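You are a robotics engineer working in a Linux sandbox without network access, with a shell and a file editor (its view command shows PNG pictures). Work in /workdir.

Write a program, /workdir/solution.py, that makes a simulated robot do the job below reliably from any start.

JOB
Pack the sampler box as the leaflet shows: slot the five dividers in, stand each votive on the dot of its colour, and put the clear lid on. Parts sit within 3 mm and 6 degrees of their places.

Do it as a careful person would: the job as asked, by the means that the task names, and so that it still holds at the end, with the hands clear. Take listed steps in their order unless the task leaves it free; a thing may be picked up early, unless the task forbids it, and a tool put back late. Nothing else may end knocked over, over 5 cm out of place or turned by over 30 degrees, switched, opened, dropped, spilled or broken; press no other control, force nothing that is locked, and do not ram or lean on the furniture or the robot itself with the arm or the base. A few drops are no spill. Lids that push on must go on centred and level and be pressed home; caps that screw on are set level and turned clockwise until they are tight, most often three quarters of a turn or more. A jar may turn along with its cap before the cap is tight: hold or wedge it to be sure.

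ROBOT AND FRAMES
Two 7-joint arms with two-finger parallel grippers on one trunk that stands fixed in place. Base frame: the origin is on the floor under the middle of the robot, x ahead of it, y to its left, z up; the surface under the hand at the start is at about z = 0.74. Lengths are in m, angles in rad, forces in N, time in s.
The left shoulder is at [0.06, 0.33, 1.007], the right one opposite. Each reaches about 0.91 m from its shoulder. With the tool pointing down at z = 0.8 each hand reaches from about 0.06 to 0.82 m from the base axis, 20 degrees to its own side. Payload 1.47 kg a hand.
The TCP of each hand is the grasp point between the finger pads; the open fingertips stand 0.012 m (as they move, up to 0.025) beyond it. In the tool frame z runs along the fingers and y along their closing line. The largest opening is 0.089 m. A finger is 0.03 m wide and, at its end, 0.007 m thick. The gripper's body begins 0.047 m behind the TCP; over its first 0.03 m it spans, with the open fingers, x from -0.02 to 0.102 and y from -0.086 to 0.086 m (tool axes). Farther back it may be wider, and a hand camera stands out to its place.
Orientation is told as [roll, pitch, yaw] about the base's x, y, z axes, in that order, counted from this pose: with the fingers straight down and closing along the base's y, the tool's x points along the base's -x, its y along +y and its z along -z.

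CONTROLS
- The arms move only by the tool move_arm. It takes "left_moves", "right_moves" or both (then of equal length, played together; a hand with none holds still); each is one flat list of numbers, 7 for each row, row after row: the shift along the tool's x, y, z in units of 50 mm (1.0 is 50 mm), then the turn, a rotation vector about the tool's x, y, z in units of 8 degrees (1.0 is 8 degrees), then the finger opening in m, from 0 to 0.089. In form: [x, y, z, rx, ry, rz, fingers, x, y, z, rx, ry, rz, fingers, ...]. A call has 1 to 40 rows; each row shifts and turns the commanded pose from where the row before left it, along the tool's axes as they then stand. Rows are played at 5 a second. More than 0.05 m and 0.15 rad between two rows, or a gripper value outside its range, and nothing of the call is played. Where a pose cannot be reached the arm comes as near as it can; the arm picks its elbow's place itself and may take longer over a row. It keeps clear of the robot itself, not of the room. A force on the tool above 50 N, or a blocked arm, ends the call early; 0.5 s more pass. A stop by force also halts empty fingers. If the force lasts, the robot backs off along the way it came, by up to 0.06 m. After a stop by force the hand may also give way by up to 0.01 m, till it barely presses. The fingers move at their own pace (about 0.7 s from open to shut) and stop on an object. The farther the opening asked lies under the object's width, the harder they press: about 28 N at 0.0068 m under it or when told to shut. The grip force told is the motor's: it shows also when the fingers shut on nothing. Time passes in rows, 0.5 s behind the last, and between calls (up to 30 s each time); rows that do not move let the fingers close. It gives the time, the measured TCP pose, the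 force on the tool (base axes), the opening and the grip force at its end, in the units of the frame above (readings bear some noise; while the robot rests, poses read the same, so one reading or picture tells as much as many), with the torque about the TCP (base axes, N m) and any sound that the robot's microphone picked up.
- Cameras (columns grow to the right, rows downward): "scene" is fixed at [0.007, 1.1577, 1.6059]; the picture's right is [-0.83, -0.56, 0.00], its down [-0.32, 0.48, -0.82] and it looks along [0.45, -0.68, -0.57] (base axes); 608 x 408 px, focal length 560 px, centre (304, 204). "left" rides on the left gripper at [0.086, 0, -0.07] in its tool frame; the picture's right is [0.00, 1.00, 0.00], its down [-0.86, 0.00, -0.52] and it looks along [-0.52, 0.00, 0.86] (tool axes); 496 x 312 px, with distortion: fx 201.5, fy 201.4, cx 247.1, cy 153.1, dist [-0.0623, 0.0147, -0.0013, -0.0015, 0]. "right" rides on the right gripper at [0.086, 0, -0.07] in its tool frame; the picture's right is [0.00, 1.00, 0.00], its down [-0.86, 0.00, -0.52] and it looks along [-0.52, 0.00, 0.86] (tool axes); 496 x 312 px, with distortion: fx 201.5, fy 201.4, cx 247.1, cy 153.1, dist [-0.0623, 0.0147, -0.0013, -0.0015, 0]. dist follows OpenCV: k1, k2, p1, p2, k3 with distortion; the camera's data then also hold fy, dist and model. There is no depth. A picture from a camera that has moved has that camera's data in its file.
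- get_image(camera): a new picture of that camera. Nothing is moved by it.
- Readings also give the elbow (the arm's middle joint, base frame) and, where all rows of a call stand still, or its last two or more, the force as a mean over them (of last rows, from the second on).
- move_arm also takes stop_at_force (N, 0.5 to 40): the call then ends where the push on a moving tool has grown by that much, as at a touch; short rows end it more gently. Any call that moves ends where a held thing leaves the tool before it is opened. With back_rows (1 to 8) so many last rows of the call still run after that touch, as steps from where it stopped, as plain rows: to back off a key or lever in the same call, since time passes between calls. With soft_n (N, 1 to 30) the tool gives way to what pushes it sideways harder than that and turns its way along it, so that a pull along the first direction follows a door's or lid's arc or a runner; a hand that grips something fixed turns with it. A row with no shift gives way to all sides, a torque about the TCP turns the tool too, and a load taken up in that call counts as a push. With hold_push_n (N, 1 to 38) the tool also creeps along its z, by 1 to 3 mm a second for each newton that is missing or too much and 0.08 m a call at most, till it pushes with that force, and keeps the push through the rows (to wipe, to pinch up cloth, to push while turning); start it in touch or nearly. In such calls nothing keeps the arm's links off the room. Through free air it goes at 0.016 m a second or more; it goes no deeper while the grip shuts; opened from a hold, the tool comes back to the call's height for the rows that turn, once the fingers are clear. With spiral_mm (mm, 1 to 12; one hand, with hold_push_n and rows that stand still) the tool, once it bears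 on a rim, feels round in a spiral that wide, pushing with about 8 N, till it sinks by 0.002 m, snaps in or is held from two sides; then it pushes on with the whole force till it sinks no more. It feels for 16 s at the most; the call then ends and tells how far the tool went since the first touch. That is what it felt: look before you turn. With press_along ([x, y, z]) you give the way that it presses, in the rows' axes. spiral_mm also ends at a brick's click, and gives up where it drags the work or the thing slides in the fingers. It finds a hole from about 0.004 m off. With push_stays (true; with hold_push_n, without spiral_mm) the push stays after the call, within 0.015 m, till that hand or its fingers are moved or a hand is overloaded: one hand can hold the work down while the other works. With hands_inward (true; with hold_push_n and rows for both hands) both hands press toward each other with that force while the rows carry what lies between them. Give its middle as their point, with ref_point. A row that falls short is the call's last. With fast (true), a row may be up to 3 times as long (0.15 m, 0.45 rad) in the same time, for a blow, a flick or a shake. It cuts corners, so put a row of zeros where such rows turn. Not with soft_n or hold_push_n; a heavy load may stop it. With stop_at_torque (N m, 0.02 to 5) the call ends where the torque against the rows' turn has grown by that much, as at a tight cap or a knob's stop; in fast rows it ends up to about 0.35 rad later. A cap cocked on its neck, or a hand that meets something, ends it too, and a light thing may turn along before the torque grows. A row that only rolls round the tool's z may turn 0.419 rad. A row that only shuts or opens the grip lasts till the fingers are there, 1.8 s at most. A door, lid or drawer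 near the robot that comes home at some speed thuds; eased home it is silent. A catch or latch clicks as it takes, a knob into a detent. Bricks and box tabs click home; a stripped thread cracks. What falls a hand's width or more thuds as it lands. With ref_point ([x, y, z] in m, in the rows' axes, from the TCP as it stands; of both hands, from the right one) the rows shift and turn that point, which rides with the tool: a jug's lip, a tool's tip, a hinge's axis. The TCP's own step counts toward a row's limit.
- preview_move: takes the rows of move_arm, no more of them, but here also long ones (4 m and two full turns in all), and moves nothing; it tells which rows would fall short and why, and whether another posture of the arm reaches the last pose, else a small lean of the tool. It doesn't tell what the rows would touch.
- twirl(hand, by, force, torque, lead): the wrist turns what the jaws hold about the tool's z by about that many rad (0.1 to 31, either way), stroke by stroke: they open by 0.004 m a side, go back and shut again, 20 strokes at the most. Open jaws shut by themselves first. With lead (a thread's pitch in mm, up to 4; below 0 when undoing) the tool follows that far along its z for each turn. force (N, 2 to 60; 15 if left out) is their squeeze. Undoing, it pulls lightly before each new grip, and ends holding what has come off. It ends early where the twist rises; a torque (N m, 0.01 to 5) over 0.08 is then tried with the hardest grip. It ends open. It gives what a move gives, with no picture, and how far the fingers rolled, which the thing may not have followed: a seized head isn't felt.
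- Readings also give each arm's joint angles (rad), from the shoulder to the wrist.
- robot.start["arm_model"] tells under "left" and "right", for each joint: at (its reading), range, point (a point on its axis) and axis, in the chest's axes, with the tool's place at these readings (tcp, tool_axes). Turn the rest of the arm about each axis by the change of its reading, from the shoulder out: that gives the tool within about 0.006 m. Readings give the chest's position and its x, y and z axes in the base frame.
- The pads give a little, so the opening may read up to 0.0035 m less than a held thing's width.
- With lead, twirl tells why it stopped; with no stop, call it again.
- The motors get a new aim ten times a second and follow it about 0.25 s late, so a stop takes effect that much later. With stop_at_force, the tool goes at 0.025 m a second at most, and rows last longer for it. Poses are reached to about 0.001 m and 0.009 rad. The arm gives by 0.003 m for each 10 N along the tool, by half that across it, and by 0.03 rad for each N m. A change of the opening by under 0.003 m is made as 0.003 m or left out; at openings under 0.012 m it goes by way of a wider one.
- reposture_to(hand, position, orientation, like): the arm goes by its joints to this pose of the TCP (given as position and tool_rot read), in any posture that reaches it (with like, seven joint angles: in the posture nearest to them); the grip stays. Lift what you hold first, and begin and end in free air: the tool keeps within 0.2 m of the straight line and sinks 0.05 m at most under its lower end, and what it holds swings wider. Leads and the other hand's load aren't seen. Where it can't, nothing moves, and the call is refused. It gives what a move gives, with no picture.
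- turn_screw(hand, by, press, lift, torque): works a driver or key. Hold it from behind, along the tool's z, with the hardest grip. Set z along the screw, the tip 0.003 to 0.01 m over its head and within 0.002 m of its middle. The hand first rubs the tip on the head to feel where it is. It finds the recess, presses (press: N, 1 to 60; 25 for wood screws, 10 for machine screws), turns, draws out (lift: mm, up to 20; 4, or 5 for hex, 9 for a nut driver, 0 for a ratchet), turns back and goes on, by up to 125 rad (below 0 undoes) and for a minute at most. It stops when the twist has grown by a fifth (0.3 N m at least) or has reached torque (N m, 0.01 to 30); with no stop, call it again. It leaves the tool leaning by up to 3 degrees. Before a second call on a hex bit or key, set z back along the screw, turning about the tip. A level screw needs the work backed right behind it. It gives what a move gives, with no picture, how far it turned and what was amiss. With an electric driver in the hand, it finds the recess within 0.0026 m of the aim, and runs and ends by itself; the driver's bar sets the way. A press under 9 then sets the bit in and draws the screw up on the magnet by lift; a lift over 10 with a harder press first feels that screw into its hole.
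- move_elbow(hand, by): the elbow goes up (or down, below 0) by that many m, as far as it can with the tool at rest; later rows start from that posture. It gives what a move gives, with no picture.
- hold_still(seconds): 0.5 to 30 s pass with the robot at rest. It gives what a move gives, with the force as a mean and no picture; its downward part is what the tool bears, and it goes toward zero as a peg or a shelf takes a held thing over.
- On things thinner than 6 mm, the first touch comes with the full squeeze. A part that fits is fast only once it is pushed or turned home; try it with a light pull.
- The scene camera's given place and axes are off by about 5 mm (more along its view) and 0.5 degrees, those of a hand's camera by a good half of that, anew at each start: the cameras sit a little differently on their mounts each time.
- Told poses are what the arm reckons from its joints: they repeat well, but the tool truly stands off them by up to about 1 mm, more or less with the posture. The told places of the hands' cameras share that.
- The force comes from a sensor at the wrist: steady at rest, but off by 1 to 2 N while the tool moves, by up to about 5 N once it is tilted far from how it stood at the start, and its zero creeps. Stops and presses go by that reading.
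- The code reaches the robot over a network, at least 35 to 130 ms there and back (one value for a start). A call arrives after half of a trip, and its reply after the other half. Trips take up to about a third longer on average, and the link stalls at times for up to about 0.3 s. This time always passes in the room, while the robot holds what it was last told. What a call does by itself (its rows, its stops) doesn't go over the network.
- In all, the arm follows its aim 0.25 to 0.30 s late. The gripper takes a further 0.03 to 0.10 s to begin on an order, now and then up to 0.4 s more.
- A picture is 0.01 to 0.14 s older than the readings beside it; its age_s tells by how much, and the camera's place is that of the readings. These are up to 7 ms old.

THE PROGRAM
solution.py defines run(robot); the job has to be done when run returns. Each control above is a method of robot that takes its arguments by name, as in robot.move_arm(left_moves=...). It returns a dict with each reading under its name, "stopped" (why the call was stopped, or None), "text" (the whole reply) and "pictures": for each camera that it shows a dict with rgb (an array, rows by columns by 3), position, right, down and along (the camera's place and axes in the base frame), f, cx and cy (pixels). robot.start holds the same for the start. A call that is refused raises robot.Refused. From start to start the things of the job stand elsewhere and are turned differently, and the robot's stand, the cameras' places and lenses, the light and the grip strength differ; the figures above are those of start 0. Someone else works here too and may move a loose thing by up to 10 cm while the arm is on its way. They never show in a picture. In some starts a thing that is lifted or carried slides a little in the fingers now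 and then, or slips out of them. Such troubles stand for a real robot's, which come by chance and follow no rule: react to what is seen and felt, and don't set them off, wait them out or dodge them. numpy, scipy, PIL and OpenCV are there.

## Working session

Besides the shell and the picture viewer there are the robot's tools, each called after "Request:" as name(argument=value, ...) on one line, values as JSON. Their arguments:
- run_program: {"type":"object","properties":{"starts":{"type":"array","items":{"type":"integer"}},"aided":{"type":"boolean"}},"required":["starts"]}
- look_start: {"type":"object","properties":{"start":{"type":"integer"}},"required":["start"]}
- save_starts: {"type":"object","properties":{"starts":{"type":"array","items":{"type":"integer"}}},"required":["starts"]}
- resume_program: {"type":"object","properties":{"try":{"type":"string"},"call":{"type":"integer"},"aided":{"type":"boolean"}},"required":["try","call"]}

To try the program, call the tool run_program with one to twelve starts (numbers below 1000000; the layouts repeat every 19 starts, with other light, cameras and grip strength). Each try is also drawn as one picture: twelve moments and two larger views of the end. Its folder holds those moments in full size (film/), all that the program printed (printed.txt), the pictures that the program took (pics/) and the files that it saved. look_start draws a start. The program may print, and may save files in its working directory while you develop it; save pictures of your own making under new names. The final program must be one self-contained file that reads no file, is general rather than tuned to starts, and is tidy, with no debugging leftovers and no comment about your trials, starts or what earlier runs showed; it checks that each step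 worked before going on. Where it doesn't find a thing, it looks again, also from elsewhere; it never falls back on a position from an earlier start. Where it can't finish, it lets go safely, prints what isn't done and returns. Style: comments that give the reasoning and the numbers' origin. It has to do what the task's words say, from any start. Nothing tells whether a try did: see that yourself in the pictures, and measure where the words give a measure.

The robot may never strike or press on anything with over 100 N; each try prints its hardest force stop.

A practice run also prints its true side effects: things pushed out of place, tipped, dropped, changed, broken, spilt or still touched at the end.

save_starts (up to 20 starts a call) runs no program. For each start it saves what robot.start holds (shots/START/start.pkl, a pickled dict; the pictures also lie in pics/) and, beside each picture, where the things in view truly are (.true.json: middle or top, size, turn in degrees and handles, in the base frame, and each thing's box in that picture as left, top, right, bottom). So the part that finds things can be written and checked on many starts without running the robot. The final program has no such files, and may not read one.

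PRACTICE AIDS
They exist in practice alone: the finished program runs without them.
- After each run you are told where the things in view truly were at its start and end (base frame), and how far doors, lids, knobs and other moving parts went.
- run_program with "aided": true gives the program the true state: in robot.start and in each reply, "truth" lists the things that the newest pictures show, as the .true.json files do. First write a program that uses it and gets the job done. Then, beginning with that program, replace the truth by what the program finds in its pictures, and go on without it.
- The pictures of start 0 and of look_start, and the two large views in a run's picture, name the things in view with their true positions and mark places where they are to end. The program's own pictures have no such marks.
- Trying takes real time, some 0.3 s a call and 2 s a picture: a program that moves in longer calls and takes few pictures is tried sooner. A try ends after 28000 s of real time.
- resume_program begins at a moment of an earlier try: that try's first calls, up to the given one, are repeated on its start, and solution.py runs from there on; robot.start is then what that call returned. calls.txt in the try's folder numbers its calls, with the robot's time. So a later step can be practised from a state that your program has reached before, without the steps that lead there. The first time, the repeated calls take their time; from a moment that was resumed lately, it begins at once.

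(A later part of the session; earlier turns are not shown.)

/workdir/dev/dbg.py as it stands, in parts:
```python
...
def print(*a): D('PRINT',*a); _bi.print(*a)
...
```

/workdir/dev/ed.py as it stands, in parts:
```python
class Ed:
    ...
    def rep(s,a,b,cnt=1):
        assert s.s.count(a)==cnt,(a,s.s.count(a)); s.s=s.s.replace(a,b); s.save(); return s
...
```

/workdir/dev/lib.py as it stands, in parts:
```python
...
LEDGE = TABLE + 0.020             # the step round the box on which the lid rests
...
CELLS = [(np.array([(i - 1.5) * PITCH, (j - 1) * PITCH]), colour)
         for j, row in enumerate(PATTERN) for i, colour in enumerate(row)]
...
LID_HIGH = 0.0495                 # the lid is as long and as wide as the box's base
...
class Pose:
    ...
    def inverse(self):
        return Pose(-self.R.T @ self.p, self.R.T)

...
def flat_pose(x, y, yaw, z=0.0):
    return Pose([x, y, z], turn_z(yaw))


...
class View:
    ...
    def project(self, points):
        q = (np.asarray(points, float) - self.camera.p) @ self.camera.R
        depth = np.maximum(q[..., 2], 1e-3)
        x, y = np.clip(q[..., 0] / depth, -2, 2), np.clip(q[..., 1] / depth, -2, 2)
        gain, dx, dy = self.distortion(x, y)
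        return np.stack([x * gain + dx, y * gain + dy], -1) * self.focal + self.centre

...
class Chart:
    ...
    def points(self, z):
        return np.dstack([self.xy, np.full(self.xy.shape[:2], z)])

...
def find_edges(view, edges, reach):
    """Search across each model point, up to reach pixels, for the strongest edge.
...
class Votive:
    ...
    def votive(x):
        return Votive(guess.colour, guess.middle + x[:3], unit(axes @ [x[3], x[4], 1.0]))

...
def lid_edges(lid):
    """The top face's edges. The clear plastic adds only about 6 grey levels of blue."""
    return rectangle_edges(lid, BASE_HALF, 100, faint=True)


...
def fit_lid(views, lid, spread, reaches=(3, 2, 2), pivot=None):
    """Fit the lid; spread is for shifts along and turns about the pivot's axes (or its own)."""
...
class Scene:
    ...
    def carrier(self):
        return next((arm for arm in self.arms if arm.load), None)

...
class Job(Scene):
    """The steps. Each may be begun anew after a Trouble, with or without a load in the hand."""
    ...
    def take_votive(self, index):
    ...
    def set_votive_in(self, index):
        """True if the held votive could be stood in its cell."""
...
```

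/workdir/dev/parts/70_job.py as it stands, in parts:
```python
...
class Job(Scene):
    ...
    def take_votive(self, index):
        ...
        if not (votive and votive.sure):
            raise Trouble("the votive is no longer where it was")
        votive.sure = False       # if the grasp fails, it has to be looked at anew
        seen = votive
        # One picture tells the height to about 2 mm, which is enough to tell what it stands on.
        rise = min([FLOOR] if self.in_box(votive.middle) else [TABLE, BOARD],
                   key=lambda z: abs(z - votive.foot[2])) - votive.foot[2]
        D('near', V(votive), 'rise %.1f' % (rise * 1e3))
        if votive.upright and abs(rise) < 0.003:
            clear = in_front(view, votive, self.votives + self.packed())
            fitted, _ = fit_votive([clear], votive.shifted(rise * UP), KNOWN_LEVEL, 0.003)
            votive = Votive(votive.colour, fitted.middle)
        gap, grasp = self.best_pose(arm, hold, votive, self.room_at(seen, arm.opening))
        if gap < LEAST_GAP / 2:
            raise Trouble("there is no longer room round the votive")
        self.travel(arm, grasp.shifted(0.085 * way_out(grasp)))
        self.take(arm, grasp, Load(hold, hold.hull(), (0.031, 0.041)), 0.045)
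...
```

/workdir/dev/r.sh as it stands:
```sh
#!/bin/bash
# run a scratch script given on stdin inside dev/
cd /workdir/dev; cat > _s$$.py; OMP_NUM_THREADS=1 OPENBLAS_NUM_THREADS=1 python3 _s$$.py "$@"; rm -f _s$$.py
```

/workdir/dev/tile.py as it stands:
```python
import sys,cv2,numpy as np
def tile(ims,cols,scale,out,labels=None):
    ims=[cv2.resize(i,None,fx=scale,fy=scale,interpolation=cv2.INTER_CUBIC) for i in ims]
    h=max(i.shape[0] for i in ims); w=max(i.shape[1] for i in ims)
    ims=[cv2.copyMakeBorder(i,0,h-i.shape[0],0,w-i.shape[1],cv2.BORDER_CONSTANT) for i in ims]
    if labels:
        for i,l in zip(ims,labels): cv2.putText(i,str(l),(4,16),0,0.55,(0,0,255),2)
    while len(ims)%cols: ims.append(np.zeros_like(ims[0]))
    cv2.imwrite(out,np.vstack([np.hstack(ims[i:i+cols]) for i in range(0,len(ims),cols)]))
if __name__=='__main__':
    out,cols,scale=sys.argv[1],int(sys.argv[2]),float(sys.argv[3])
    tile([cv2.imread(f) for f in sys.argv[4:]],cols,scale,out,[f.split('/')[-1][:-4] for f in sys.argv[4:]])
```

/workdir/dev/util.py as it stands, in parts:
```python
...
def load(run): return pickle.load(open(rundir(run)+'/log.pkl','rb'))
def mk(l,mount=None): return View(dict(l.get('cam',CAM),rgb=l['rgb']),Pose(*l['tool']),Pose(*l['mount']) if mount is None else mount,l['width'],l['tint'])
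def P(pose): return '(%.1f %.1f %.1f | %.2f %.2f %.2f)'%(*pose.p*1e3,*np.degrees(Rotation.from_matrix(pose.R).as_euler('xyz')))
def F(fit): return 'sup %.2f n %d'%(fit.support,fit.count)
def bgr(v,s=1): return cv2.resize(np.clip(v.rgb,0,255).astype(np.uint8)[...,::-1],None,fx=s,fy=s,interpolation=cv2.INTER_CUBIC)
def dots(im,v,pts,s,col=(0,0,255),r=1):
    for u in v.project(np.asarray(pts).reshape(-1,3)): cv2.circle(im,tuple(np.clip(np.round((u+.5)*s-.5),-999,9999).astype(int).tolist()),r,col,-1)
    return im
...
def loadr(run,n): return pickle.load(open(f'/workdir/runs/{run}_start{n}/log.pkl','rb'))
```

```bash
cd /workdir/dev; python3 - <<'E'
from ed import Ed
Ed('70_job.py').rep("if votive.upright and abs(rise) < 0.003:","if votive.upright and 0.0001 < abs(rise) < 0.003:")
E
cat test_drop.py | head -40; cat build.sh; cat sm.sh; sed -n 1,70p dbg.py
```

```text
def _drop(job, arm, pose):
    job.travel(arm, pose)
    arm.grip(arm.width + 0.02); arm.grip(0.0)
    print('SABOTAGE dropped at', P(arm.pose))
    raise Trouble('slipped (sabotage)')
_done=set()
_svi=Job.set_votive_in
def _svi2(self,index):
    arm=self.carrier
    rng=np.random.default_rng(int(abs(self.box.p[0]*self.box.p[1])*1e8)+index)
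    if index in (1,5,8) and index not in _done:
        _done.add(index)
        hold=arm.load.hold
        tool=self.best_pose(arm, hold, self.on_dot(index), Room(self.obstacles(), BOARD, NARROW))[1].shifted(UP*(OVER_ALL-FLOOR))
        if index==1:
            _drop(self,arm,tool.shifted(self.box.R@[rng.uniform(0.005,0.03),rng.uniform(0.01,0.05),0]))
        elif index==5:
            _drop(self,arm,arm.lifted(arm.posed([0.42+rng.uniform(-.03,.03),self.box.p[1]+0.2,0.87],0.0,0.5)))
        else:
            _drop(self,arm,tool.shifted(self.box.R@[rng.uniform(-0.01,0.04),rng.uniform(-0.03,0.01),0]))
    return _svi(self,index)
Job.set_votive_in=_svi2
#!/bin/bash
# usage: build.sh [extra files...]  (parts + extras -> solution.py)
cd /workdir; cat dev/parts/*.py "$@" > solution.py; cat dev/parts/*.py > dev/lib.py; python3 -m py_compile solution.py
#!/bin/bash
# sm.sh run: one short summary for each start of a run
for d in /workdir/runs/$1_start*; do echo "== $(basename $d) $(grep -c '\[pic' $d/dbg.txt) pics $(grep '^cpu' $d/dbg.txt | cut -c1-8)"; grep '^PRINT\|^LOST\|Error' $d/dbg.txt | sed 's/^PRINT //; s/; the commanded pose.*//; s/stopped in row [0-9]* ([a-z ]*): //' | cut -c1-${W:-120} | uniq -c | sed 's/^ *1 /  /; s/^   */  /' | head -${N:-8}; done


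# ---- DEBUG
import pickle as _pk, time as _time, builtins as _bi
_LOG=[]
_OUT=open('dbg.txt','w')
def D(*a): _bi.print(*a,file=_OUT,flush=True)
def print(*a): D('PRINT',*a); _bi.print(*a)
_LAST={}
class _Spy:
    def __init__(s,r): s._r=r
    def __getattr__(s,n): return getattr(s._r,n)
    def get_image(s,**k):
        r=s._r.get_image(**k); _LAST['r']=r; return r
_look=Arm.look
def _dlook(self,*a,**k):
    v=_look(self,*a,**k)
    import inspect
    tag='/'.join(f.function for f in inspect.stack()[1:4])
    pic=_LAST['r']['pictures'][self.side]
    _LOG.append(dict(tag=tag,side=self.side,rgb=v.rgb.astype(np.uint8),cam={k:pic[k] for k in ('f','fy','cx','cy','dist') if k in pic},tool=(v.tool.p,v.tool.R),mount=(self.mount.p,self.mount.R),width=self.width,tint=self.tint,t=self.reading['time_s'],truth=_LAST['r'].get('truth')))
    D('  [pic %d %s %s t=%.0f cpu=%.0f]'%(len(_LOG)-1,self.side,tag,self.reading['time_s'],_time.process_time()))
    return v
Arm.look=_dlook
_play=Arm.play
def _dplay(self,poses,**o):
    s=_play(self,poses,**o); r=self.reading
    m=poses[-1].step_to(self.pose)
    D('  mv %s n=%d t=%.1f p=%s miss=%s %s F=%s w=%.4f/%.0f el=%s q=%s as=%.2f %s %s'%(self.side[0],len(poses),r['time_s'],np.round(self.pose.p*1e3,1).tolist(),np.round(m[:3]*1e3,1).tolist(),np.round(np.degrees(m[3:]),1).tolist(),r[self.side+'_force'],self.width,r[self.side+'_grip_force'],np.round(r[self.side+'_elbow'],2).tolist(),np.round(r[self.side+'_joint angles'],1).tolist(),self.elbow_aside(),(s or '')[:150],[l for l in r['text'].split('\n') if 'sound' in l or 'heard' in l] or ''))
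    return s
Arm.play=_dplay
def P(pose): return '(%.1f %.1f %.1f | %.2f %.2f %.2f)'%(*pose.p*1e3,*np.degrees(Rotation.from_matrix(pose.R).as_euler('xyz')))
def F(fit): return 'sup %.2f n %d'%(fit.support,fit.count)
def V(v): return '%s(%.1f %.1f %.1f | %.2f %.2f %.2f)%s'%(v.colour,*v.middle*1e3,*v.axis,'!'*bool(v.sure))
_run=run
def run(robot):
    t=_time.process_time()
    try: _run(_Spy(robot))
    except Exception:
        import traceback; D(traceback.format_exc()); _bi.print(traceback.format_exc()[-400:])
    finally:
        _pk.dump(_LOG,open('log.pkl','wb')); D('cpu',_time.process_time()-t)
```

```bash
cd /workdir/dev; cat > test_occupied.py <<'E'


# harness: forget a packed votive once (cell 1), and stand a wrong colour in cell 4 once
_done=set()
_sv=Job.stand_votive
def _sv2(self,index):
    if index==2 and 'forget' not in _done:
        _done.add('forget'); self.filled.pop(1); print('SABOTAGE forgot cell 1'); return
    if index==4 and 'wrong' not in _done and not self.carrier:
        _done.add('wrong')
        other=next(i for i in range(5,12) if CELLS[i][1]!=CELLS[4][1])
        self.take_votive(other)
        colour=self.carrier.load.hold.colour
        if self.set_votive_in(4) and 4 in self.filled:
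            self.filled.pop(4); print('SABOTAGE wrong colour in cell 4',colour)
        return
    return _sv(self,index)
Job.stand_votive=_sv2
E
./build.sh dev/dbg.py
```

```text
(no output)
```

Request:
run_program(starts=[508,443,360], aided=true)

```text
start 508: the program ran to its end; ended at 2989 s after 1132 calls; force stops 0; side effects: none; picture: runs/049_start508/film.png
truly, at the start (base frame, m): sampler box middle [0.612, -0.098, 0.757], turned -81.0 degrees; long divider middle [0.719, -0.373, 0.762], turned -90.0 degrees; long divider middle [0.688, -0.373, 0.762], turned -90.0 degrees; short divider middle [0.657, -0.373, 0.762], turned -90.0 degrees; short divider middle [0.626, -0.373, 0.762], turned -90.0 degrees; short divider middle [0.595, -0.373, 0.762], turned -90.0 degrees; votive middle [0.676, 0.22, 0.773], turned -90.0 degrees; votive middle [0.904, 0.276, 0.765], turned 71.0 degrees; votive middle [0.609, 0.153, 0.773], turned -90.0 degrees; votive middle [0.743, 0.22, 0.773], turned -90.0 degrees; votive middle [0.76, 0.059, 0.773], turned 158.0 degrees; votive middle [0.676, 0.153, 0.773], turned -90.0 degrees; votive middle [0.654, 0.34, 0.765], turned 9.0 degrees; votive middle [0.609, 0.086, 0.773], turned -90.0 degrees; votive middle [0.743, 0.153, 0.773], turned -90.0 degrees; votive middle [0.609, 0.22, 0.773], turned -90.0 degrees
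truly, at the end (base frame, m): sampler box middle [0.613, -0.098, 0.757], turned -82.0 degrees; long divider middle [0.587, -0.102, 0.761], turned 98.0 degrees; long divider middle [0.638, -0.094, 0.761], turned 98.0 degrees; short divider middle [0.621, -0.149, 0.761], turned 8.0 degrees; short divider middle [0.613, -0.098, 0.761], turned 8.0 degrees; short divider middle [0.605, -0.046, 0.761], turned 8.0 degrees; votive middle [0.572, -0.183, 0.772], turned -97.0 degrees; votive middle [0.661, -0.066, 0.772], turned 64.0 degrees; votive middle [0.667, -0.117, 0.772], turned -175.0 degrees; votive middle [0.674, -0.167, 0.772], turned -146.0 degrees; votive middle [0.601, -0.02, 0.772], turned 143.0 degrees; votive middle [0.616, -0.124, 0.772], turned -126.0 degrees; votive middle [0.609, -0.073, 0.772], turned -26.0 degrees; votive middle [0.624, -0.174, 0.772], turned -105.0 degrees; votive middle [0.55, -0.028, 0.772], turned -67.0 degrees; votive middle [0.557, -0.08, 0.772], turned -114.0 degrees
put the lid on: the lid does not sit on the box
put the lid on: the lid is nowhere to be seen
put the lid on: the lid is nowhere to be seen
put the lid on: the lid is nowhere to be seen
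put the lid on: the lid is nowhere to be seen
put the lid on: the lid is nowhere to be seen
put the lid on: the lid is nowhere to be seen
put the lid on: the lid is nowhere to be seen
put the lid on: the lid is nowhere to be seen
put the lid on: the lid is nowhere to be seen
put the lid on: the lid is nowhere to be seen
put the lid on: the lid is no longer where it was
Not finished: could not put the lid on. Dividers in: 5 of 5; votives on their dots: 12 of 12; lid not on.

start 443: the program ran to its end; ended at 784 s after 380 calls; force stops 0; side effects: none; picture: runs/049_start443/film.png
truly, at the start (base frame, m): sampler box middle [0.626, 0.035, 0.757], turned -94.0 degrees; long divider middle [0.67, -0.228, 0.762], turned -90.0 degrees; long divider middle [0.639, -0.228, 0.762], turned -90.0 degrees; short divider middle [0.608, -0.228, 0.762], turned -90.0 degrees; short divider middle [0.577, -0.228, 0.762], turned -90.0 degrees; short divider middle [0.546, -0.227, 0.762], turned -90.0 degrees; votive middle [0.626, 0.37, 0.773], turned -90.0 degrees; votive middle [0.693, 0.236, 0.773], turned -90.0 degrees; votive middle [0.559, 0.303, 0.773], turned -90.0 degrees; votive middle [0.693, 0.37, 0.773], turned -90.0 degrees; votive middle [0.779, 0.24, 0.773], turned -116.0 degrees; votive middle [0.626, 0.303, 0.773], turned -90.0 degrees; votive middle [0.817, 0.474, 0.765], turned 143.0 degrees; votive middle [0.559, 0.236, 0.773], turned -90.0 degrees; votive middle [0.693, 0.303, 0.773], turned -90.0 degrees; votive middle [0.559, 0.37, 0.773], turned -90.0 degrees
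truly, at the end (base frame, m): sampler box middle [0.626, 0.035, 0.757], turned -94.0 degrees; long divider middle [0.6, 0.037, 0.761], turned 87.0 degrees; long divider middle [0.652, 0.034, 0.761], turned 87.0 degrees; short divider middle [0.629, 0.087, 0.761], turned -4.0 degrees; short divider middle [0.626, 0.035, 0.761], turned -4.0 degrees; short divider middle [0.623, -0.016, 0.761], turned -3.0 degrees; votive middle [0.571, -0.04, 0.772], turned -123.0 degrees; votive middle [0.68, 0.057, 0.772], turned -135.0 degrees; votive middle [0.677, 0.005, 0.772], turned -125.0 degrees; votive middle [0.58, 0.115, 0.772], turned -141.0 degrees; votive middle [0.632, 0.112, 0.772], turned -156.0 degrees; votive middle [0.625, 0.009, 0.772], turned -45.0 degrees; votive middle [0.629, 0.061, 0.772], turned 82.0 degrees; votive middle [0.622, -0.043, 0.772], turned -111.0 degrees; votive middle [0.674, -0.046, 0.772], turned -116.0 degrees; votive middle [0.576, 0.065, 0.772], turned -141.0 degrees
The box is packed and closed.

start 360: the program ran to its end; ended at 1011 s after 489 calls; force stops 0; side effects: none; picture: runs/049_start360/film.png
truly, at the start (base frame, m): sampler box middle [0.656, -0.057, 0.757], turned 174.0 degrees; long divider middle [0.669, -0.323, 0.762], turned -90.0 degrees; long divider middle [0.638, -0.323, 0.762], turned -90.0 degrees; short divider middle [0.607, -0.323, 0.762], turned -90.0 degrees; short divider middle [0.576, -0.323, 0.762], turned -90.0 degrees; short divider middle [0.545, -0.323, 0.762], turned -90.0 degrees; votive middle [0.626, 0.27, 0.773], turned -90.0 degrees; votive middle [0.693, 0.136, 0.773], turned -90.0 degrees; votive middle [0.559, 0.203, 0.773], turned -90.0 degrees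; votive middle [0.693, 0.27, 0.773], turned -90.0 degrees; votive middle [0.856, 0.316, 0.765], turned 62.0 degrees; votive middle [0.626, 0.203, 0.773], turned -90.0 degrees; votive middle [0.788, 0.142, 0.773], turned -4.0 degrees; votive middle [0.559, 0.136, 0.773], turned -90.0 degrees; votive middle [0.693, 0.203, 0.773], turned -90.0 degrees; votive middle [0.559, 0.27, 0.773], turned -90.0 degrees
truly, at the end (base frame, m): sampler box middle [0.657, -0.057, 0.757], turned 174.0 degrees; long divider middle [0.654, -0.083, 0.761], turned -6.0 degrees; long divider middle [0.66, -0.032, 0.761], turned -6.0 degrees; short divider middle [0.709, -0.063, 0.761], turned 84.0 degrees; short divider middle [0.605, -0.052, 0.761], turned 84.0 degrees; short divider middle [0.657, -0.057, 0.761], turned 84.0 degrees; votive middle [0.585, 0.002, 0.772], turned -113.0 degrees; votive middle [0.638, -0.002, 0.772], turned -99.0 degrees; votive middle [0.689, -0.008, 0.772], turned -99.0 degrees; votive middle [0.575, -0.1, 0.772], turned -48.0 degrees; votive middle [0.579, -0.049, 0.772], turned 5.0 degrees; votive middle [0.632, -0.054, 0.772], turned -40.0 degrees; votive middle [0.684, -0.061, 0.772], turned -40.0 degrees; votive middle [0.735, -0.066, 0.772], turned -87.0 degrees; votive middle [0.741, -0.014, 0.772], turned -92.0 degrees; votive middle [0.626, -0.106, 0.772], turned -123.0 degrees
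The box is packed and closed.
```

```bash
cd /workdir; grep -nE "^(mount|check|miss)" runs/049_start508/dbg.txt | cut -c1-110 | awk '{printf "%s\n",$0}' | sed 's/| 0.00 0.00 1.00)//' | head -32; n=$(grep -n "lid before" runs/049_start508/dbg.txt | head -1 | cut -d: -f1); sed -n "$((n-3)),$((n+62))p" runs/049_start508/dbg.txt | grep -v "elbow" | cut -c1-150; cat dev/parts/45_lid.py | sed -n 38,129p
```

```text
14:mount left [-2.1  3.1  3.  -5.2  2.1 -3.9] (611.1 -99.2 0.0 | 0.00 0.00 98.52) sup 0.96 n 1371
57:mount right [-0.9 -3.1  3.8 -4.7  2.4 -0.8] (612.4 -97.7 0.0 | 0.00 0.00 98.51) sup 0.98 n 1396
366:check 0 blue(-77.2 -51.0 772.0  sup 0.68 n 27 off 1.2
367:miss right [-0.2 -0.2 -0. ]
427:check 1 green(-27.7 -51.7 772.0  sup 0.82 n 33 off 1.8
428:miss left [0.4 0.1 0.1]
486:check 2 yellow(24.5 -52.3 772.0  sup 0.78 n 31 off 1.5
487:miss left [0.8 0.1 0.2]
531:check 3 red(76.8 -52.3 772.0  sup 0.88 n 35 off 1.2
532:miss left [1.  0.2 0.3]
575:check 4 purple(-77.7 0.1 772.0  sup 0.72 n 29 off 0.3
576:miss right [-0.2 -0.3 -0. ]
618:check 5 white(-26.4 -0.0 772.0  sup 0.88 n 35 off 0.4
619:miss left [1.1 0.3 0.3]
651:check 6 white(25.2 -0.5 772.0  sup 0.72 n 29 off 1.0
652:miss left [1.4 0.3 0.4]
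684:check 7 purple(78.4 0.3 772.0  sup 0.97 n 39 off 0.4
685:miss left [1.2 0.3 0.3]
716:check 8 red(-78.7 53.0 772.0  sup 0.78 n 31 off 1.2
717:miss left [1.1 0.6 0.3]
748:check 9 yellow(-26.4 51.8 772.0  sup 0.93 n 37 off 0.5
749:miss left [1.2 0.6 0.3]
779:check 10 green(25.5 52.7 772.0  sup 0.80 n 32 off 0.9
780:miss left [1.2 0.8 0.3]
812:check 11 blue(77.7 51.6 772.0  sup 0.90 n 36 off 0.5
813:miss left [1.3 0.8 0.3]
820:check 0 blue(-77.7 -50.6 772.0  sup 0.85 n 68 off 1.5
821:check 1 green(-27.5 -51.0 772.0  sup 0.81 n 65 off 1.8
822:check 2 yellow(24.9 -52.3 772.0  sup 0.95 n 76 off 1.1
823:check 3 red(76.5 -51.4 772.0  sup 0.84 n 67 off 1.7
824:check 4 purple(-78.2 -0.0 772.0  sup 0.89 n 71 off 0.2
825:check 5 white(-26.8 0.6 772.0  sup 0.85 n 68 off 1.0
lid (827.4 -373.0 799.2 | -0.00 0.12 89.81) sup 0.72 n 490
  mv r n=21 t=986.6 p=[821.1, -371.6, 903.5] miss=[0.0, 0.2, -0.3] [-0.0, -0.3, -0.1] F=[0.0, -0.3, 0.1] w=0.0400/0 el=[0.31, -0.34, 1.17] q=[-0.0, 0.
  [pic 131 right take_lid/put_lid_on/work t=987 cpu=100]
lid before (827.2 -372.9 799.2 | -0.00 0.12 89.99) sup 0.63 n 232 hold (-8.1 0.0 33.7 | -156.61 5.55 -102.60)
  mv r n=4 t=988.2 p=[820.9, -371.7, 863.0] miss=[-0.1, 0.4, 0.2] [-0.2, -0.3, 0.1] F=[0.0, -0.3, 0.2] w=0.0400/0 el=[0.32, -0.34, 1.16] q=[-0.0, 0.9,
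  mv r n=7 t=990.3 p=[821.6, -370.9, 833.5] miss=[0.5, -0.6, -0.1] [0.0, -0.0, -0.1] F=[0.2, -0.4, 0.2] w=0.0400/0 el=[0.32, -0.34, 1.15] q=[-0.0, 0.9
  mv r n=2 t=991.8 p=[821.3, -371.1, 833.1] miss=[-0.0, -0.1, 0.2] [0.0, -0.0, -0.1] F=[-0.1, -0.7, 0.6] w=0.0236/28 el=[0.32, -0.34, 1.15] q=[-0.0, 0
  mv r n=6 t=993.6 p=[821.0, -371.2, 877.9] miss=[-0.2, -0.0, 0.3] [0.0, -0.0, -0.1] F=[0.0, -0.4, -2.2] w=0.0236/28 el=[0.31, -0.33, 1.16] q=[-0.0, 0
  mv r n=17 t=997.7 p=[605.5, -98.6, 897.9] miss=[-0.8, 0.4, 0.7] [0.4, -0.1, -0.2] F=[0.0, -0.4, -1.8] w=0.0236/28 el=[0.18, -0.27, 1.27] q=[0.5, 0.3
  [pic 132 right put_lid_on/work/run t=998 cpu=100]
box (612.7 -97.7 0.0 | 0.00 0.00 98.34) sup 0.92 n 258
held lid (-8.2 0.0 34.0 | -156.82 5.47 -102.54) sup 0.84 n 233 rel (-0.8 1.5 54.1 | -0.16 -0.15 0.25)
  mv r n=5 t=999.7 p=[606.6, -97.4, 863.0] miss=[-0.1, 0.3, 0.7] [0.3, 0.1, -0.1] F=[-0.2, -0.3, -1.5] w=0.0236/28 el=[0.19, -0.26, 1.27] q=[0.5, 0.3,
  [pic 133 right put_lid_on/work/run t=1000 cpu=100]
box (612.6 -97.5 0.0 | 0.00 0.00 98.40) sup 0.85 n 240
held lid (-8.1 0.1 34.0 | -156.75 5.49 -102.58) sup 0.91 n 252 rel (-0.1 0.2 19.1 | -0.06 -0.18 0.23)
  mv r n=12 t=1002.9 p=[606.1, -97.4, 844.7] miss=[4.8, 0.2, -11.9] [0.2, 0.1, -0.1] F=[0.1, -0.4, 0.3] w=0.0236/28 el=[0.2, -0.26, 1.26] q=[0.5, 0.4,
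lid down (0.2 0.6 -0.8 | 0.32 0.04 -0.11) [0.1, -0.4, 0.3] [0.12, 0.04, 0.07]
  mv r n=2 t=1004.1 p=[606.1, -97.4, 844.7] miss=[0.0, 0.0, 0.0] [0.0, 0.0, 0.0] F=[0.0, -0.6, 0.3] w=0.0396/0 el=[0.2, -0.26, 1.26] q=[0.5, 0.4, -0.1
  mv r n=6 t=1006.0 p=[606.0, -97.0, 915.0] miss=[-0.0, -0.7, -0.3] [-0.0, -0.0, -0.0] F=[-0.2, -0.5, 0.1] w=0.0396/0 el=[0.17, -0.27, 1.28] q=[0.5, 0
  [pic 134 right put_lid_on/work/run t=1006 cpu=101]
box (612.8 -97.6 0.0 | 0.00 0.00 98.40) sup 0.89 n 266
lid on (0.2 0.8 1.3 | -0.06 0.45 0.07) sup 0.40 n 146
PRINT put the lid on: the lid does not sit on the box
  mv r n=2 t=1007.5 p=[606.0, -97.1, 914.8] miss=[-0.1, -0.4, -0.0] [-0.0, -0.0, -0.0] F=[-0.1, -0.5, 0.1] w=0.0396/0 el=[0.17, -0.27, 1.28] q=[0.5, 0
  mv r n=15 t=1011.6 p=[602.6, -85.5, 941.2] miss=[-0.6, -0.4, 0.7] [-0.2, 0.3, 0.2] F=[-0.2, 0.0, -0.1] w=0.0888/0 el=[0.22, -0.25, 1.25] q=[0.5, 0.4
  [pic 135 right view_of/<genexpr>/measure_lid t=1012 cpu=101]
  mv r n=25 t=1017.5 p=[614.9, -111.9, 941.1] miss=[0.4, -0.4, 0.8] [-0.2, -0.1, 0.4] F=[-0.4, 0.0, 0.1] w=0.0888/0 el=[0.23, -0.29, 1.25] q=[0.1, 0.5
  [pic 136 right view_of/<genexpr>/measure_lid t=1018 cpu=101]
lid (612.7 -99.2 806.9 | -1.77 -0.19 13.69) sup 0.19 n 152
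lid (607.8 -98.9 810.6 | 5.95 12.18 47.73) sup 0.23 n 183
  mv r n=16 t=1037.3 p=[599.1, -103.2, 941.7] miss=[0.3, -0.8, 0.2] [0.0, 0.0, 0.1] F=[-0.4, -0.2, 0.2] w=0.0888/0 el=[0.22, -0.28, 1.25] q=[0.3, 0.4,
  [pic 137 right view_of/<genexpr>/measure_lid t=1037 cpu=117]
lid (612.1 -97.6 810.5 | -1.23 -0.40 15.24) sup 0.22 n 163
lid (610.7 -99.0 811.6 | 1.40 7.55 66.58) sup 0.26 n 193
  mv r n=22 t=1060.8 p=[615.0, -82.8, 941.3] miss=[0.2, 0.2, 0.6] [-0.1, 0.1, 0.2] F=[-0.3, -0.1, 0.1] w=0.0888/0 el=[0.22, -0.24, 1.24] q=[0.6, 0.5, 
  [pic 138 right view_of/<genexpr>/measure_lid t=1061 cpu=135]
lid (612.9 -98.1 809.5 | -1.77 -0.32 19.18) sup 0.23 n 166
lid (606.8 -97.6 811.5 | 3.43 14.07 10.84) sup 0.35 n 256
  mv r n=34 t=1082.2 p=[561.1, 5.2, 1022.8] miss=[0.1, 0.3, -0.1] [-0.1, -0.2, 0.3] F=[-0.3, -0.2, -0.1] w=0.0888/0 el=[0.23, -0.26, 1.24] q=[0.3, 0.5
  [pic 139 right view_of/<genexpr>/wide_views t=1082 cpu=149]
  mv r n=32 t=1089.6 p=[623.2, -309.6, 1022.7] miss=[-0.2, 0.2, -0.0] [-0.0, 0.1, 0.1] F=[-0.4, 0.0, 0.1] w=0.0888/0 el=[0.2, -0.32, 1.27] q=[0.2, 0.3
  [pic 140 right view_of/<genexpr>/wide_views t=1090 cpu=149]
  mv r n=17 t=1093.9 p=[660.1, -298.6, 1022.9] miss=[0.2, -0.1, -0.2] [-0.2, 0.1, 0.0] F=[-0.4, -0.2, 0.1] w=0.0888/0 el=[0.23, -0.32, 1.25] q=[0.0, 0
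  [pic 141 right view_of/<genexpr>/wide_views t=1094 cpu=150]
  mv r n=13 t=1097.5 p=[456.1, -132.9, 1022.4] miss=[0.1, -0.0, 0.3] [0.2, -0.1, -0.1] F=[-0.4, -0.2, 0.3] w=0.0888/0 el=[0.07, -0.32, 1.3] q=[0.2, -0
  [pic 142 right view_of/<genexpr>/wide_views t=1098 cpu=150]
  mv r n=15 t=1101.3 p=[617.8, -260.3, 1022.9] miss=[-0.1, -1.0, -0.2] [0.2, -0.2, -0.0] F=[-0.4, -0.4, -0.1] w=0.0888/0 el=[0.2, -0.32, 1.27] q=[0.0,
  [pic 143 right view_of/<genexpr>/wide_views t=1101 cpu=150]
  mv r n=18 t=1105.9 p=[490.1, -297.7, 1022.8] miss=[0.3, -0.1, -0.1] [0.2, 0.1, 0.3] F=[-0.5, -0.2, 0.1] w=0.0888/0 el=[0.06, -0.33, 1.3] q=[0.0, -0.
  [pic 144 right view_of/<genexpr>/wide_views t=1106 cpu=150]
  mv r n=10 t=1108.8 p=[500.1, -427.2, 1019.8] miss=[0.0, -0.4, 0.2] [0.0, 0.0, -0.1] F=[-0.5, 0.0, 0.3] w=0.0888/0 el=[0.08, -0.34, 1.3] q=[-0.1, -0.
  mv l n=18 t=1114.0 p=[630.2, 262.8, 1016.4] miss=[-0.8, -0.4, 2.3] [0.2, 0.1, -0.0] F=[0.0, 0.0, 0.7] w=0.0888/0 el=[0.22, 0.37, 1.26] q=[-0.4, 0.4,
  [pic 145 left view_of/<genexpr>/wide_views t=1114 cpu=150]
  mv l n=16 t=1119.3 p=[664.6, 327.8, 1018.3] miss=[-0.1, 0.1, 0.4] [0.1, -0.0, -0.1] F=[-0.1, -0.2, 0.8] w=0.0888/0 el=[0.24, 0.38, 1.24] q=[-0.4, 0.
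  [pic 146 left view_of/<genexpr>/wide_views t=1119 cpu=150]
  mv l n=15 t=1123.2 p=[688.0, 642.4, 924.8] miss=[0.1, 0.4, -0.0] [0.3, -0.3, 0.1] F=[-0.1, -0.2, 0.7] w=0.0888/0 el=[0.26, 0.48, 1.16] q=[-0.8, 0.9,
  [pic 147 left view_of/<genexpr>/measure_lid t=1123 cpu=151]
  mv l n=25 t=1129.0 p=[700.9, 626.8, 925.3] miss=[-0.1, 0.6, -0.0] [0.2, -0.3, 0.2] F=[-0.2, -0.1, 0.8] w=0.0888/0 el=[0.29, 0.45, 1.16] q=[-0.5, 0.9
  [pic 148 left view_of/<genexpr>/measure_lid t=1129 cpu=151]
lid (761.2 694.3 865.3 | 1.06 -0.24 90.16) sup 0.40 n 225
lid (760.8 700.0 868.4 | -2.57 -17.75 99.31) sup 0.37 n 197
  mv l n=16 t=1151.7 p=[688.4, 630.9, 924.0] miss=[0.4, -0.6, 0.3] [0.1, 0.1, 0.1] F=[-0.3, -0.2, 0.8] w=0.0888/0 el=[0.27, 0.47, 1.17] q=[-0.7, 0.8, 
  [pic 149 left view_of/<genexpr>/measure_lid t=1152 cpu=169]
lid (767.8 658.7 868.0 | -0.30 0.60 169.51) sup 0.29 n 151
    """lid is the middle of the top face, with x along the lid."""
    return lid @ block_corners([*-BASE_HALF, -LID_HIGH], [*BASE_HALF, 0.0])


def knob_hull(lid):
    return lid @ block_corners([-KNOB_RADIUS, -KNOB_RADIUS, 0.0], [KNOB_RADIUS, KNOB_RADIUS, KNOB_HIGH])


def lid_edges(lid):
    """The top face's edges. The clear plastic adds only about 6 grey levels of blue."""
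    return rectangle_edges(lid, BASE_HALF, 100, faint=True)


def knob_edges(lid, view):
    return cone_edges(view, lid @ (KNOB_NECK * UP), lid @ (KNOB_HIGH * UP), KNOB_RADIUS, KNOB_RADIUS)


def fit_lid(views, lid, spread, reaches=(3, 2, 2), pivot=None):
    """Fit the lid; spread is for shifts along and turns about the pivot's axes (or its own)."""
    pivot = pivot or lid

    def moved(x):
        return pivot.nudged(x) @ pivot.inverse() @ lid

    fit = Fit(views, lambda x, view: lid_edges(moved(x)) + knob_edges(moved(x), view),
              np.zeros(6), spread, reaches)
    return moved(fit.x), fit


def fit_held_lid(view, hold):
    """Between the pads the knob can only slide and turn in their plane, or spin a little."""
    pads = view.tool @ Pose(PADS)

    def fitted(slide, tilt):
        lid = pads.nudged([0, 0, slide, 0, tilt, 0]) @ pads.inverse() @ view.tool @ hold
        return fit_lid([view], lid, [0.001, 0.0001, 0.0005, 0.001, 0.005, 0.01], pivot=pads)

    as_taken = fitted(0.0, 0.0)
    if as_taken[1].support > 0.65:
        return as_taken
    slid = max((fitted(slide, tilt) for slide in np.arange(7) * 0.0015
                for tilt in np.radians(np.arange(-6, 7))), key=lambda pair: pair[1].support)
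    return slid if slid[1].support > as_taken[1].support + 0.1 else as_taken


def knob_hints(view, chart, z):
    """Points at height z where a knob's brass head shows; the likeliest first."""
    brass = view.sample(view.masks["brass"] * view.clear, view.project(chart.points(z)))
    brass = cv2.morphologyEx(brass, cv2.MORPH_CLOSE, np.ones((9, 9)))       # fills a highlight
    merit = (cv2.GaussianBlur(brass, (0, 0), 0.006 / chart.step)
             - 2 * cv2.GaussianBlur(brass, (0, 0), 0.02 / chart.step))
    peaks = np.argwhere((merit > 0.25) & (merit == ndimage.maximum_filter(merit, round(0.04 / chart.step))))
    return [np.r_[chart.xy[i, j], z] for i, j in sorted(peaks, key=lambda peak: -merit[tuple(peak)])]


def crossing(views, points):
    """The point nearest to each camera's line of sight to its point, and how far they miss it."""
    rays = [unit(point - view.camera.p) for view, point in zip(views, points)]
    across = np.concatenate([np.eye(3) - np.outer(ray, ray) for ray in rays])
    offsets = np.concatenate([part @ point for part, point in zip(np.split(across, len(rays)), points)])
    point = np.linalg.lstsq(across, offsets, rcond=None)[0]
    return point, np.linalg.norm(across @ point - offsets)


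def search_lid(views, head, most_tilt):
    """Fit the knob's head near this point, then try the outline round it at every turn and tilt."""
    hang = Pose(-HEAD_HEIGHT * UP)
    head = Fit(views, lambda x, view: knob_edges(Pose(x) @ hang, view), head, [0.004] * 3, (6, 4, 3, 2)).x
    blues = [cv2.GaussianBlur(view.rgb[..., 2], (0, 0), 0.6) for view in views]
    strips = np.array([edges.points + np.linspace(-0.003, 0.003, 5)[:, None, None] * edges.outward
                       for edges in lid_edges(Pose())])

    def score(lid):
        total = 0
        for view, blue in zip(views, blues):
            pixels = view.project(lid @ strips)
            light = ndimage.uniform_filter1d(view.sample(blue, pixels), 15, axis=2)
            step = np.max(light[:, :-2] - light[:, 2:], axis=1)
            # Steps much stronger than the plastic's belong to other things.
            total += np.sum((step > 2.5) & (step < 25) & view.sees(pixels[:, 2]))
        return total

    # Steps of 1.5 and 3 degrees keep the outline within the strips.
    steps = np.arange(-8, 9) * np.radians(3)
    tilts = [turn([a, b, 0.0]) for a in steps for b in steps if np.hypot(a, b) <= most_tilt]
    yaws = np.radians(np.arange(0, 180, 1.5))
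    lids = [Pose(head, tilt @ turn_z(yaw)) @ hang for tilt in tilts for yaw in yaws]
    fits = [fit_lid(views, lid, [0.002, 0.002, 0.002, 0.02, 0.02, 0.02], (4, 3, 2, 2))
            for lid in sorted(lids, key=score)[-5:]]
    return max(fits, key=lambda pair: pair[1].support)
```

View /workdir/runs/049_start508/film.png

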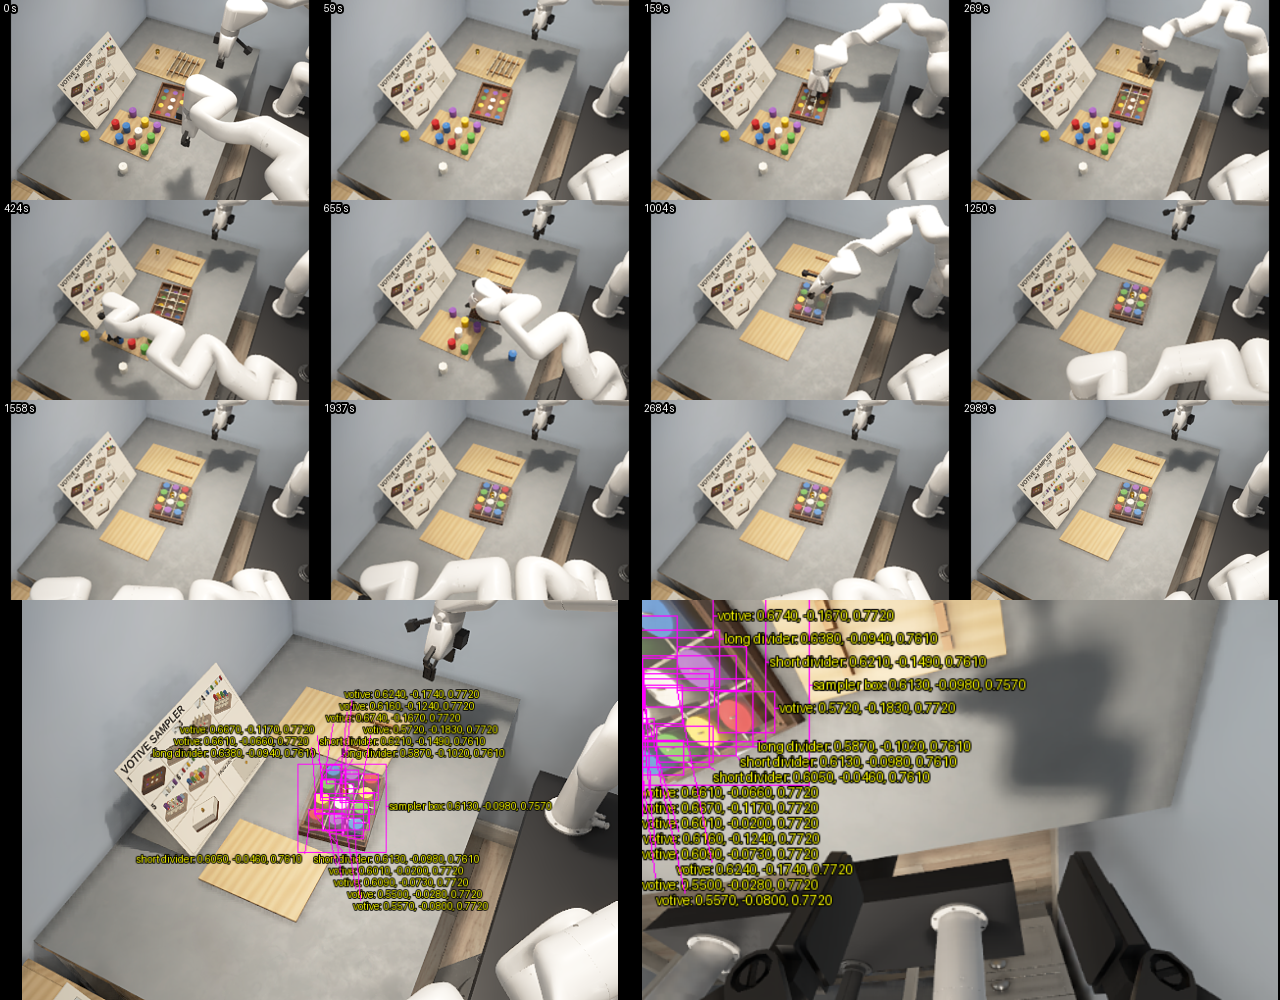

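```bash
cd /workdir; grep -h "^lid on" runs/0{3[4-9],4}*_start*/dbg.txt | awk '{print $(NF-2)}' | sort -n | tr '\n' ' '; echo; grep -h "^lid before" runs/0{3[4-9],4}*_start*/dbg.txt | sed 's/.*sup //' | awk '{print $1}' | sort -n | tr '\n' ' '; echo;  grep -h "^lid on" runs/0{3[4-9],4}*_start*/dbg.txt | awk '{gsub(/[()]/,""); a=sqrt($3*$3+$4*$4); print a, $5, $7,$8,$9}' | sort -n | tail -4; cd dev; ./r.sh <<'E'
from util import *
L=loadr('049',508)
seat=flat_pose(.6128,-.0976,np.radians(98.4),LEDGE+LID_HIGH)
ims=[]
for i in (134,135,136,138):
    v=mk(L[i]); lid,f=fit_lid([v],seat,[0.002,0.002,0.002,0.02,0.02,0.02]); print(i,P(seat.inverse()@lid),F(f))
    im=bgr(v,2)
    for e in lid_edges(lid):
        fo,n,iv,g=find_edges(v,e,2); r=np.abs(np.sum((fo-v.project(e.points))*n,1))
        ok=g&(r<0.8)
        dots(im,v,e.points[ok][::2]+0.004*e.outward[0],2,(0,255,0)); dots(im,v,e.points[iv&~ok][::2]+0.004*e.outward[0],2,(0,0,255))
    ims.append(im)
cv2.imwrite('/workdir/v/lid.png',np.vstack([np.hstack(ims[:2]),np.hstack(ims[2:])]))
E
```

```text
0.40 0.57 0.59 0.62 0.66 0.67 0.69 0.69 0.71 0.72 0.73 0.76 0.77 0.77 0.79 0.80 0.80 0.81 0.81 0.83 0.83 0.83 0.84 0.84 0.84 0.85 0.85 0.85 0.86 0.87 0.87 0.87 0.88 0.90 0.90 0.90 0.90 0.91 0.91 0.92 0.92 0.92 0.92 0.93 0.94 0.94 0.94 0.95 0.96 
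0.35 0.54 0.57 0.59 0.59 0.59 0.62 0.63 0.63 0.64 0.65 0.65 0.67 0.67 0.67 0.68 0.68 0.68 0.68 0.69 0.70 0.70 0.71 0.71 0.71 0.72 0.72 0.73 0.73 0.73 0.75 0.76 0.76 0.78 0.78 0.79 0.79 0.79 0.79 0.80 0.81 0.83 0.85 0.85 0.86 0.87 0.87 0.89 0.91 0.94 
1.20416 1.3 0.35 0.59 -0.02
1.28062 1.1 0.20 0.19 0.05
1.38924 1.5 0.61 0.37 -0.11
1.48661 1.1 0.17 0.15 0.02
134 (0.1 0.8 1.3 | -0.08 0.40 0.07) sup 0.40 n 148
135 (-0.1 0.6 2.6 | 0.08 -0.64 0.12) sup 0.34 n 123
136 (0.5 0.7 1.0 | 0.01 0.26 -0.05) sup 0.31 n 102
138 (-0.2 0.6 2.0 | 0.02 -0.85 0.34) sup 0.46 n 162
```

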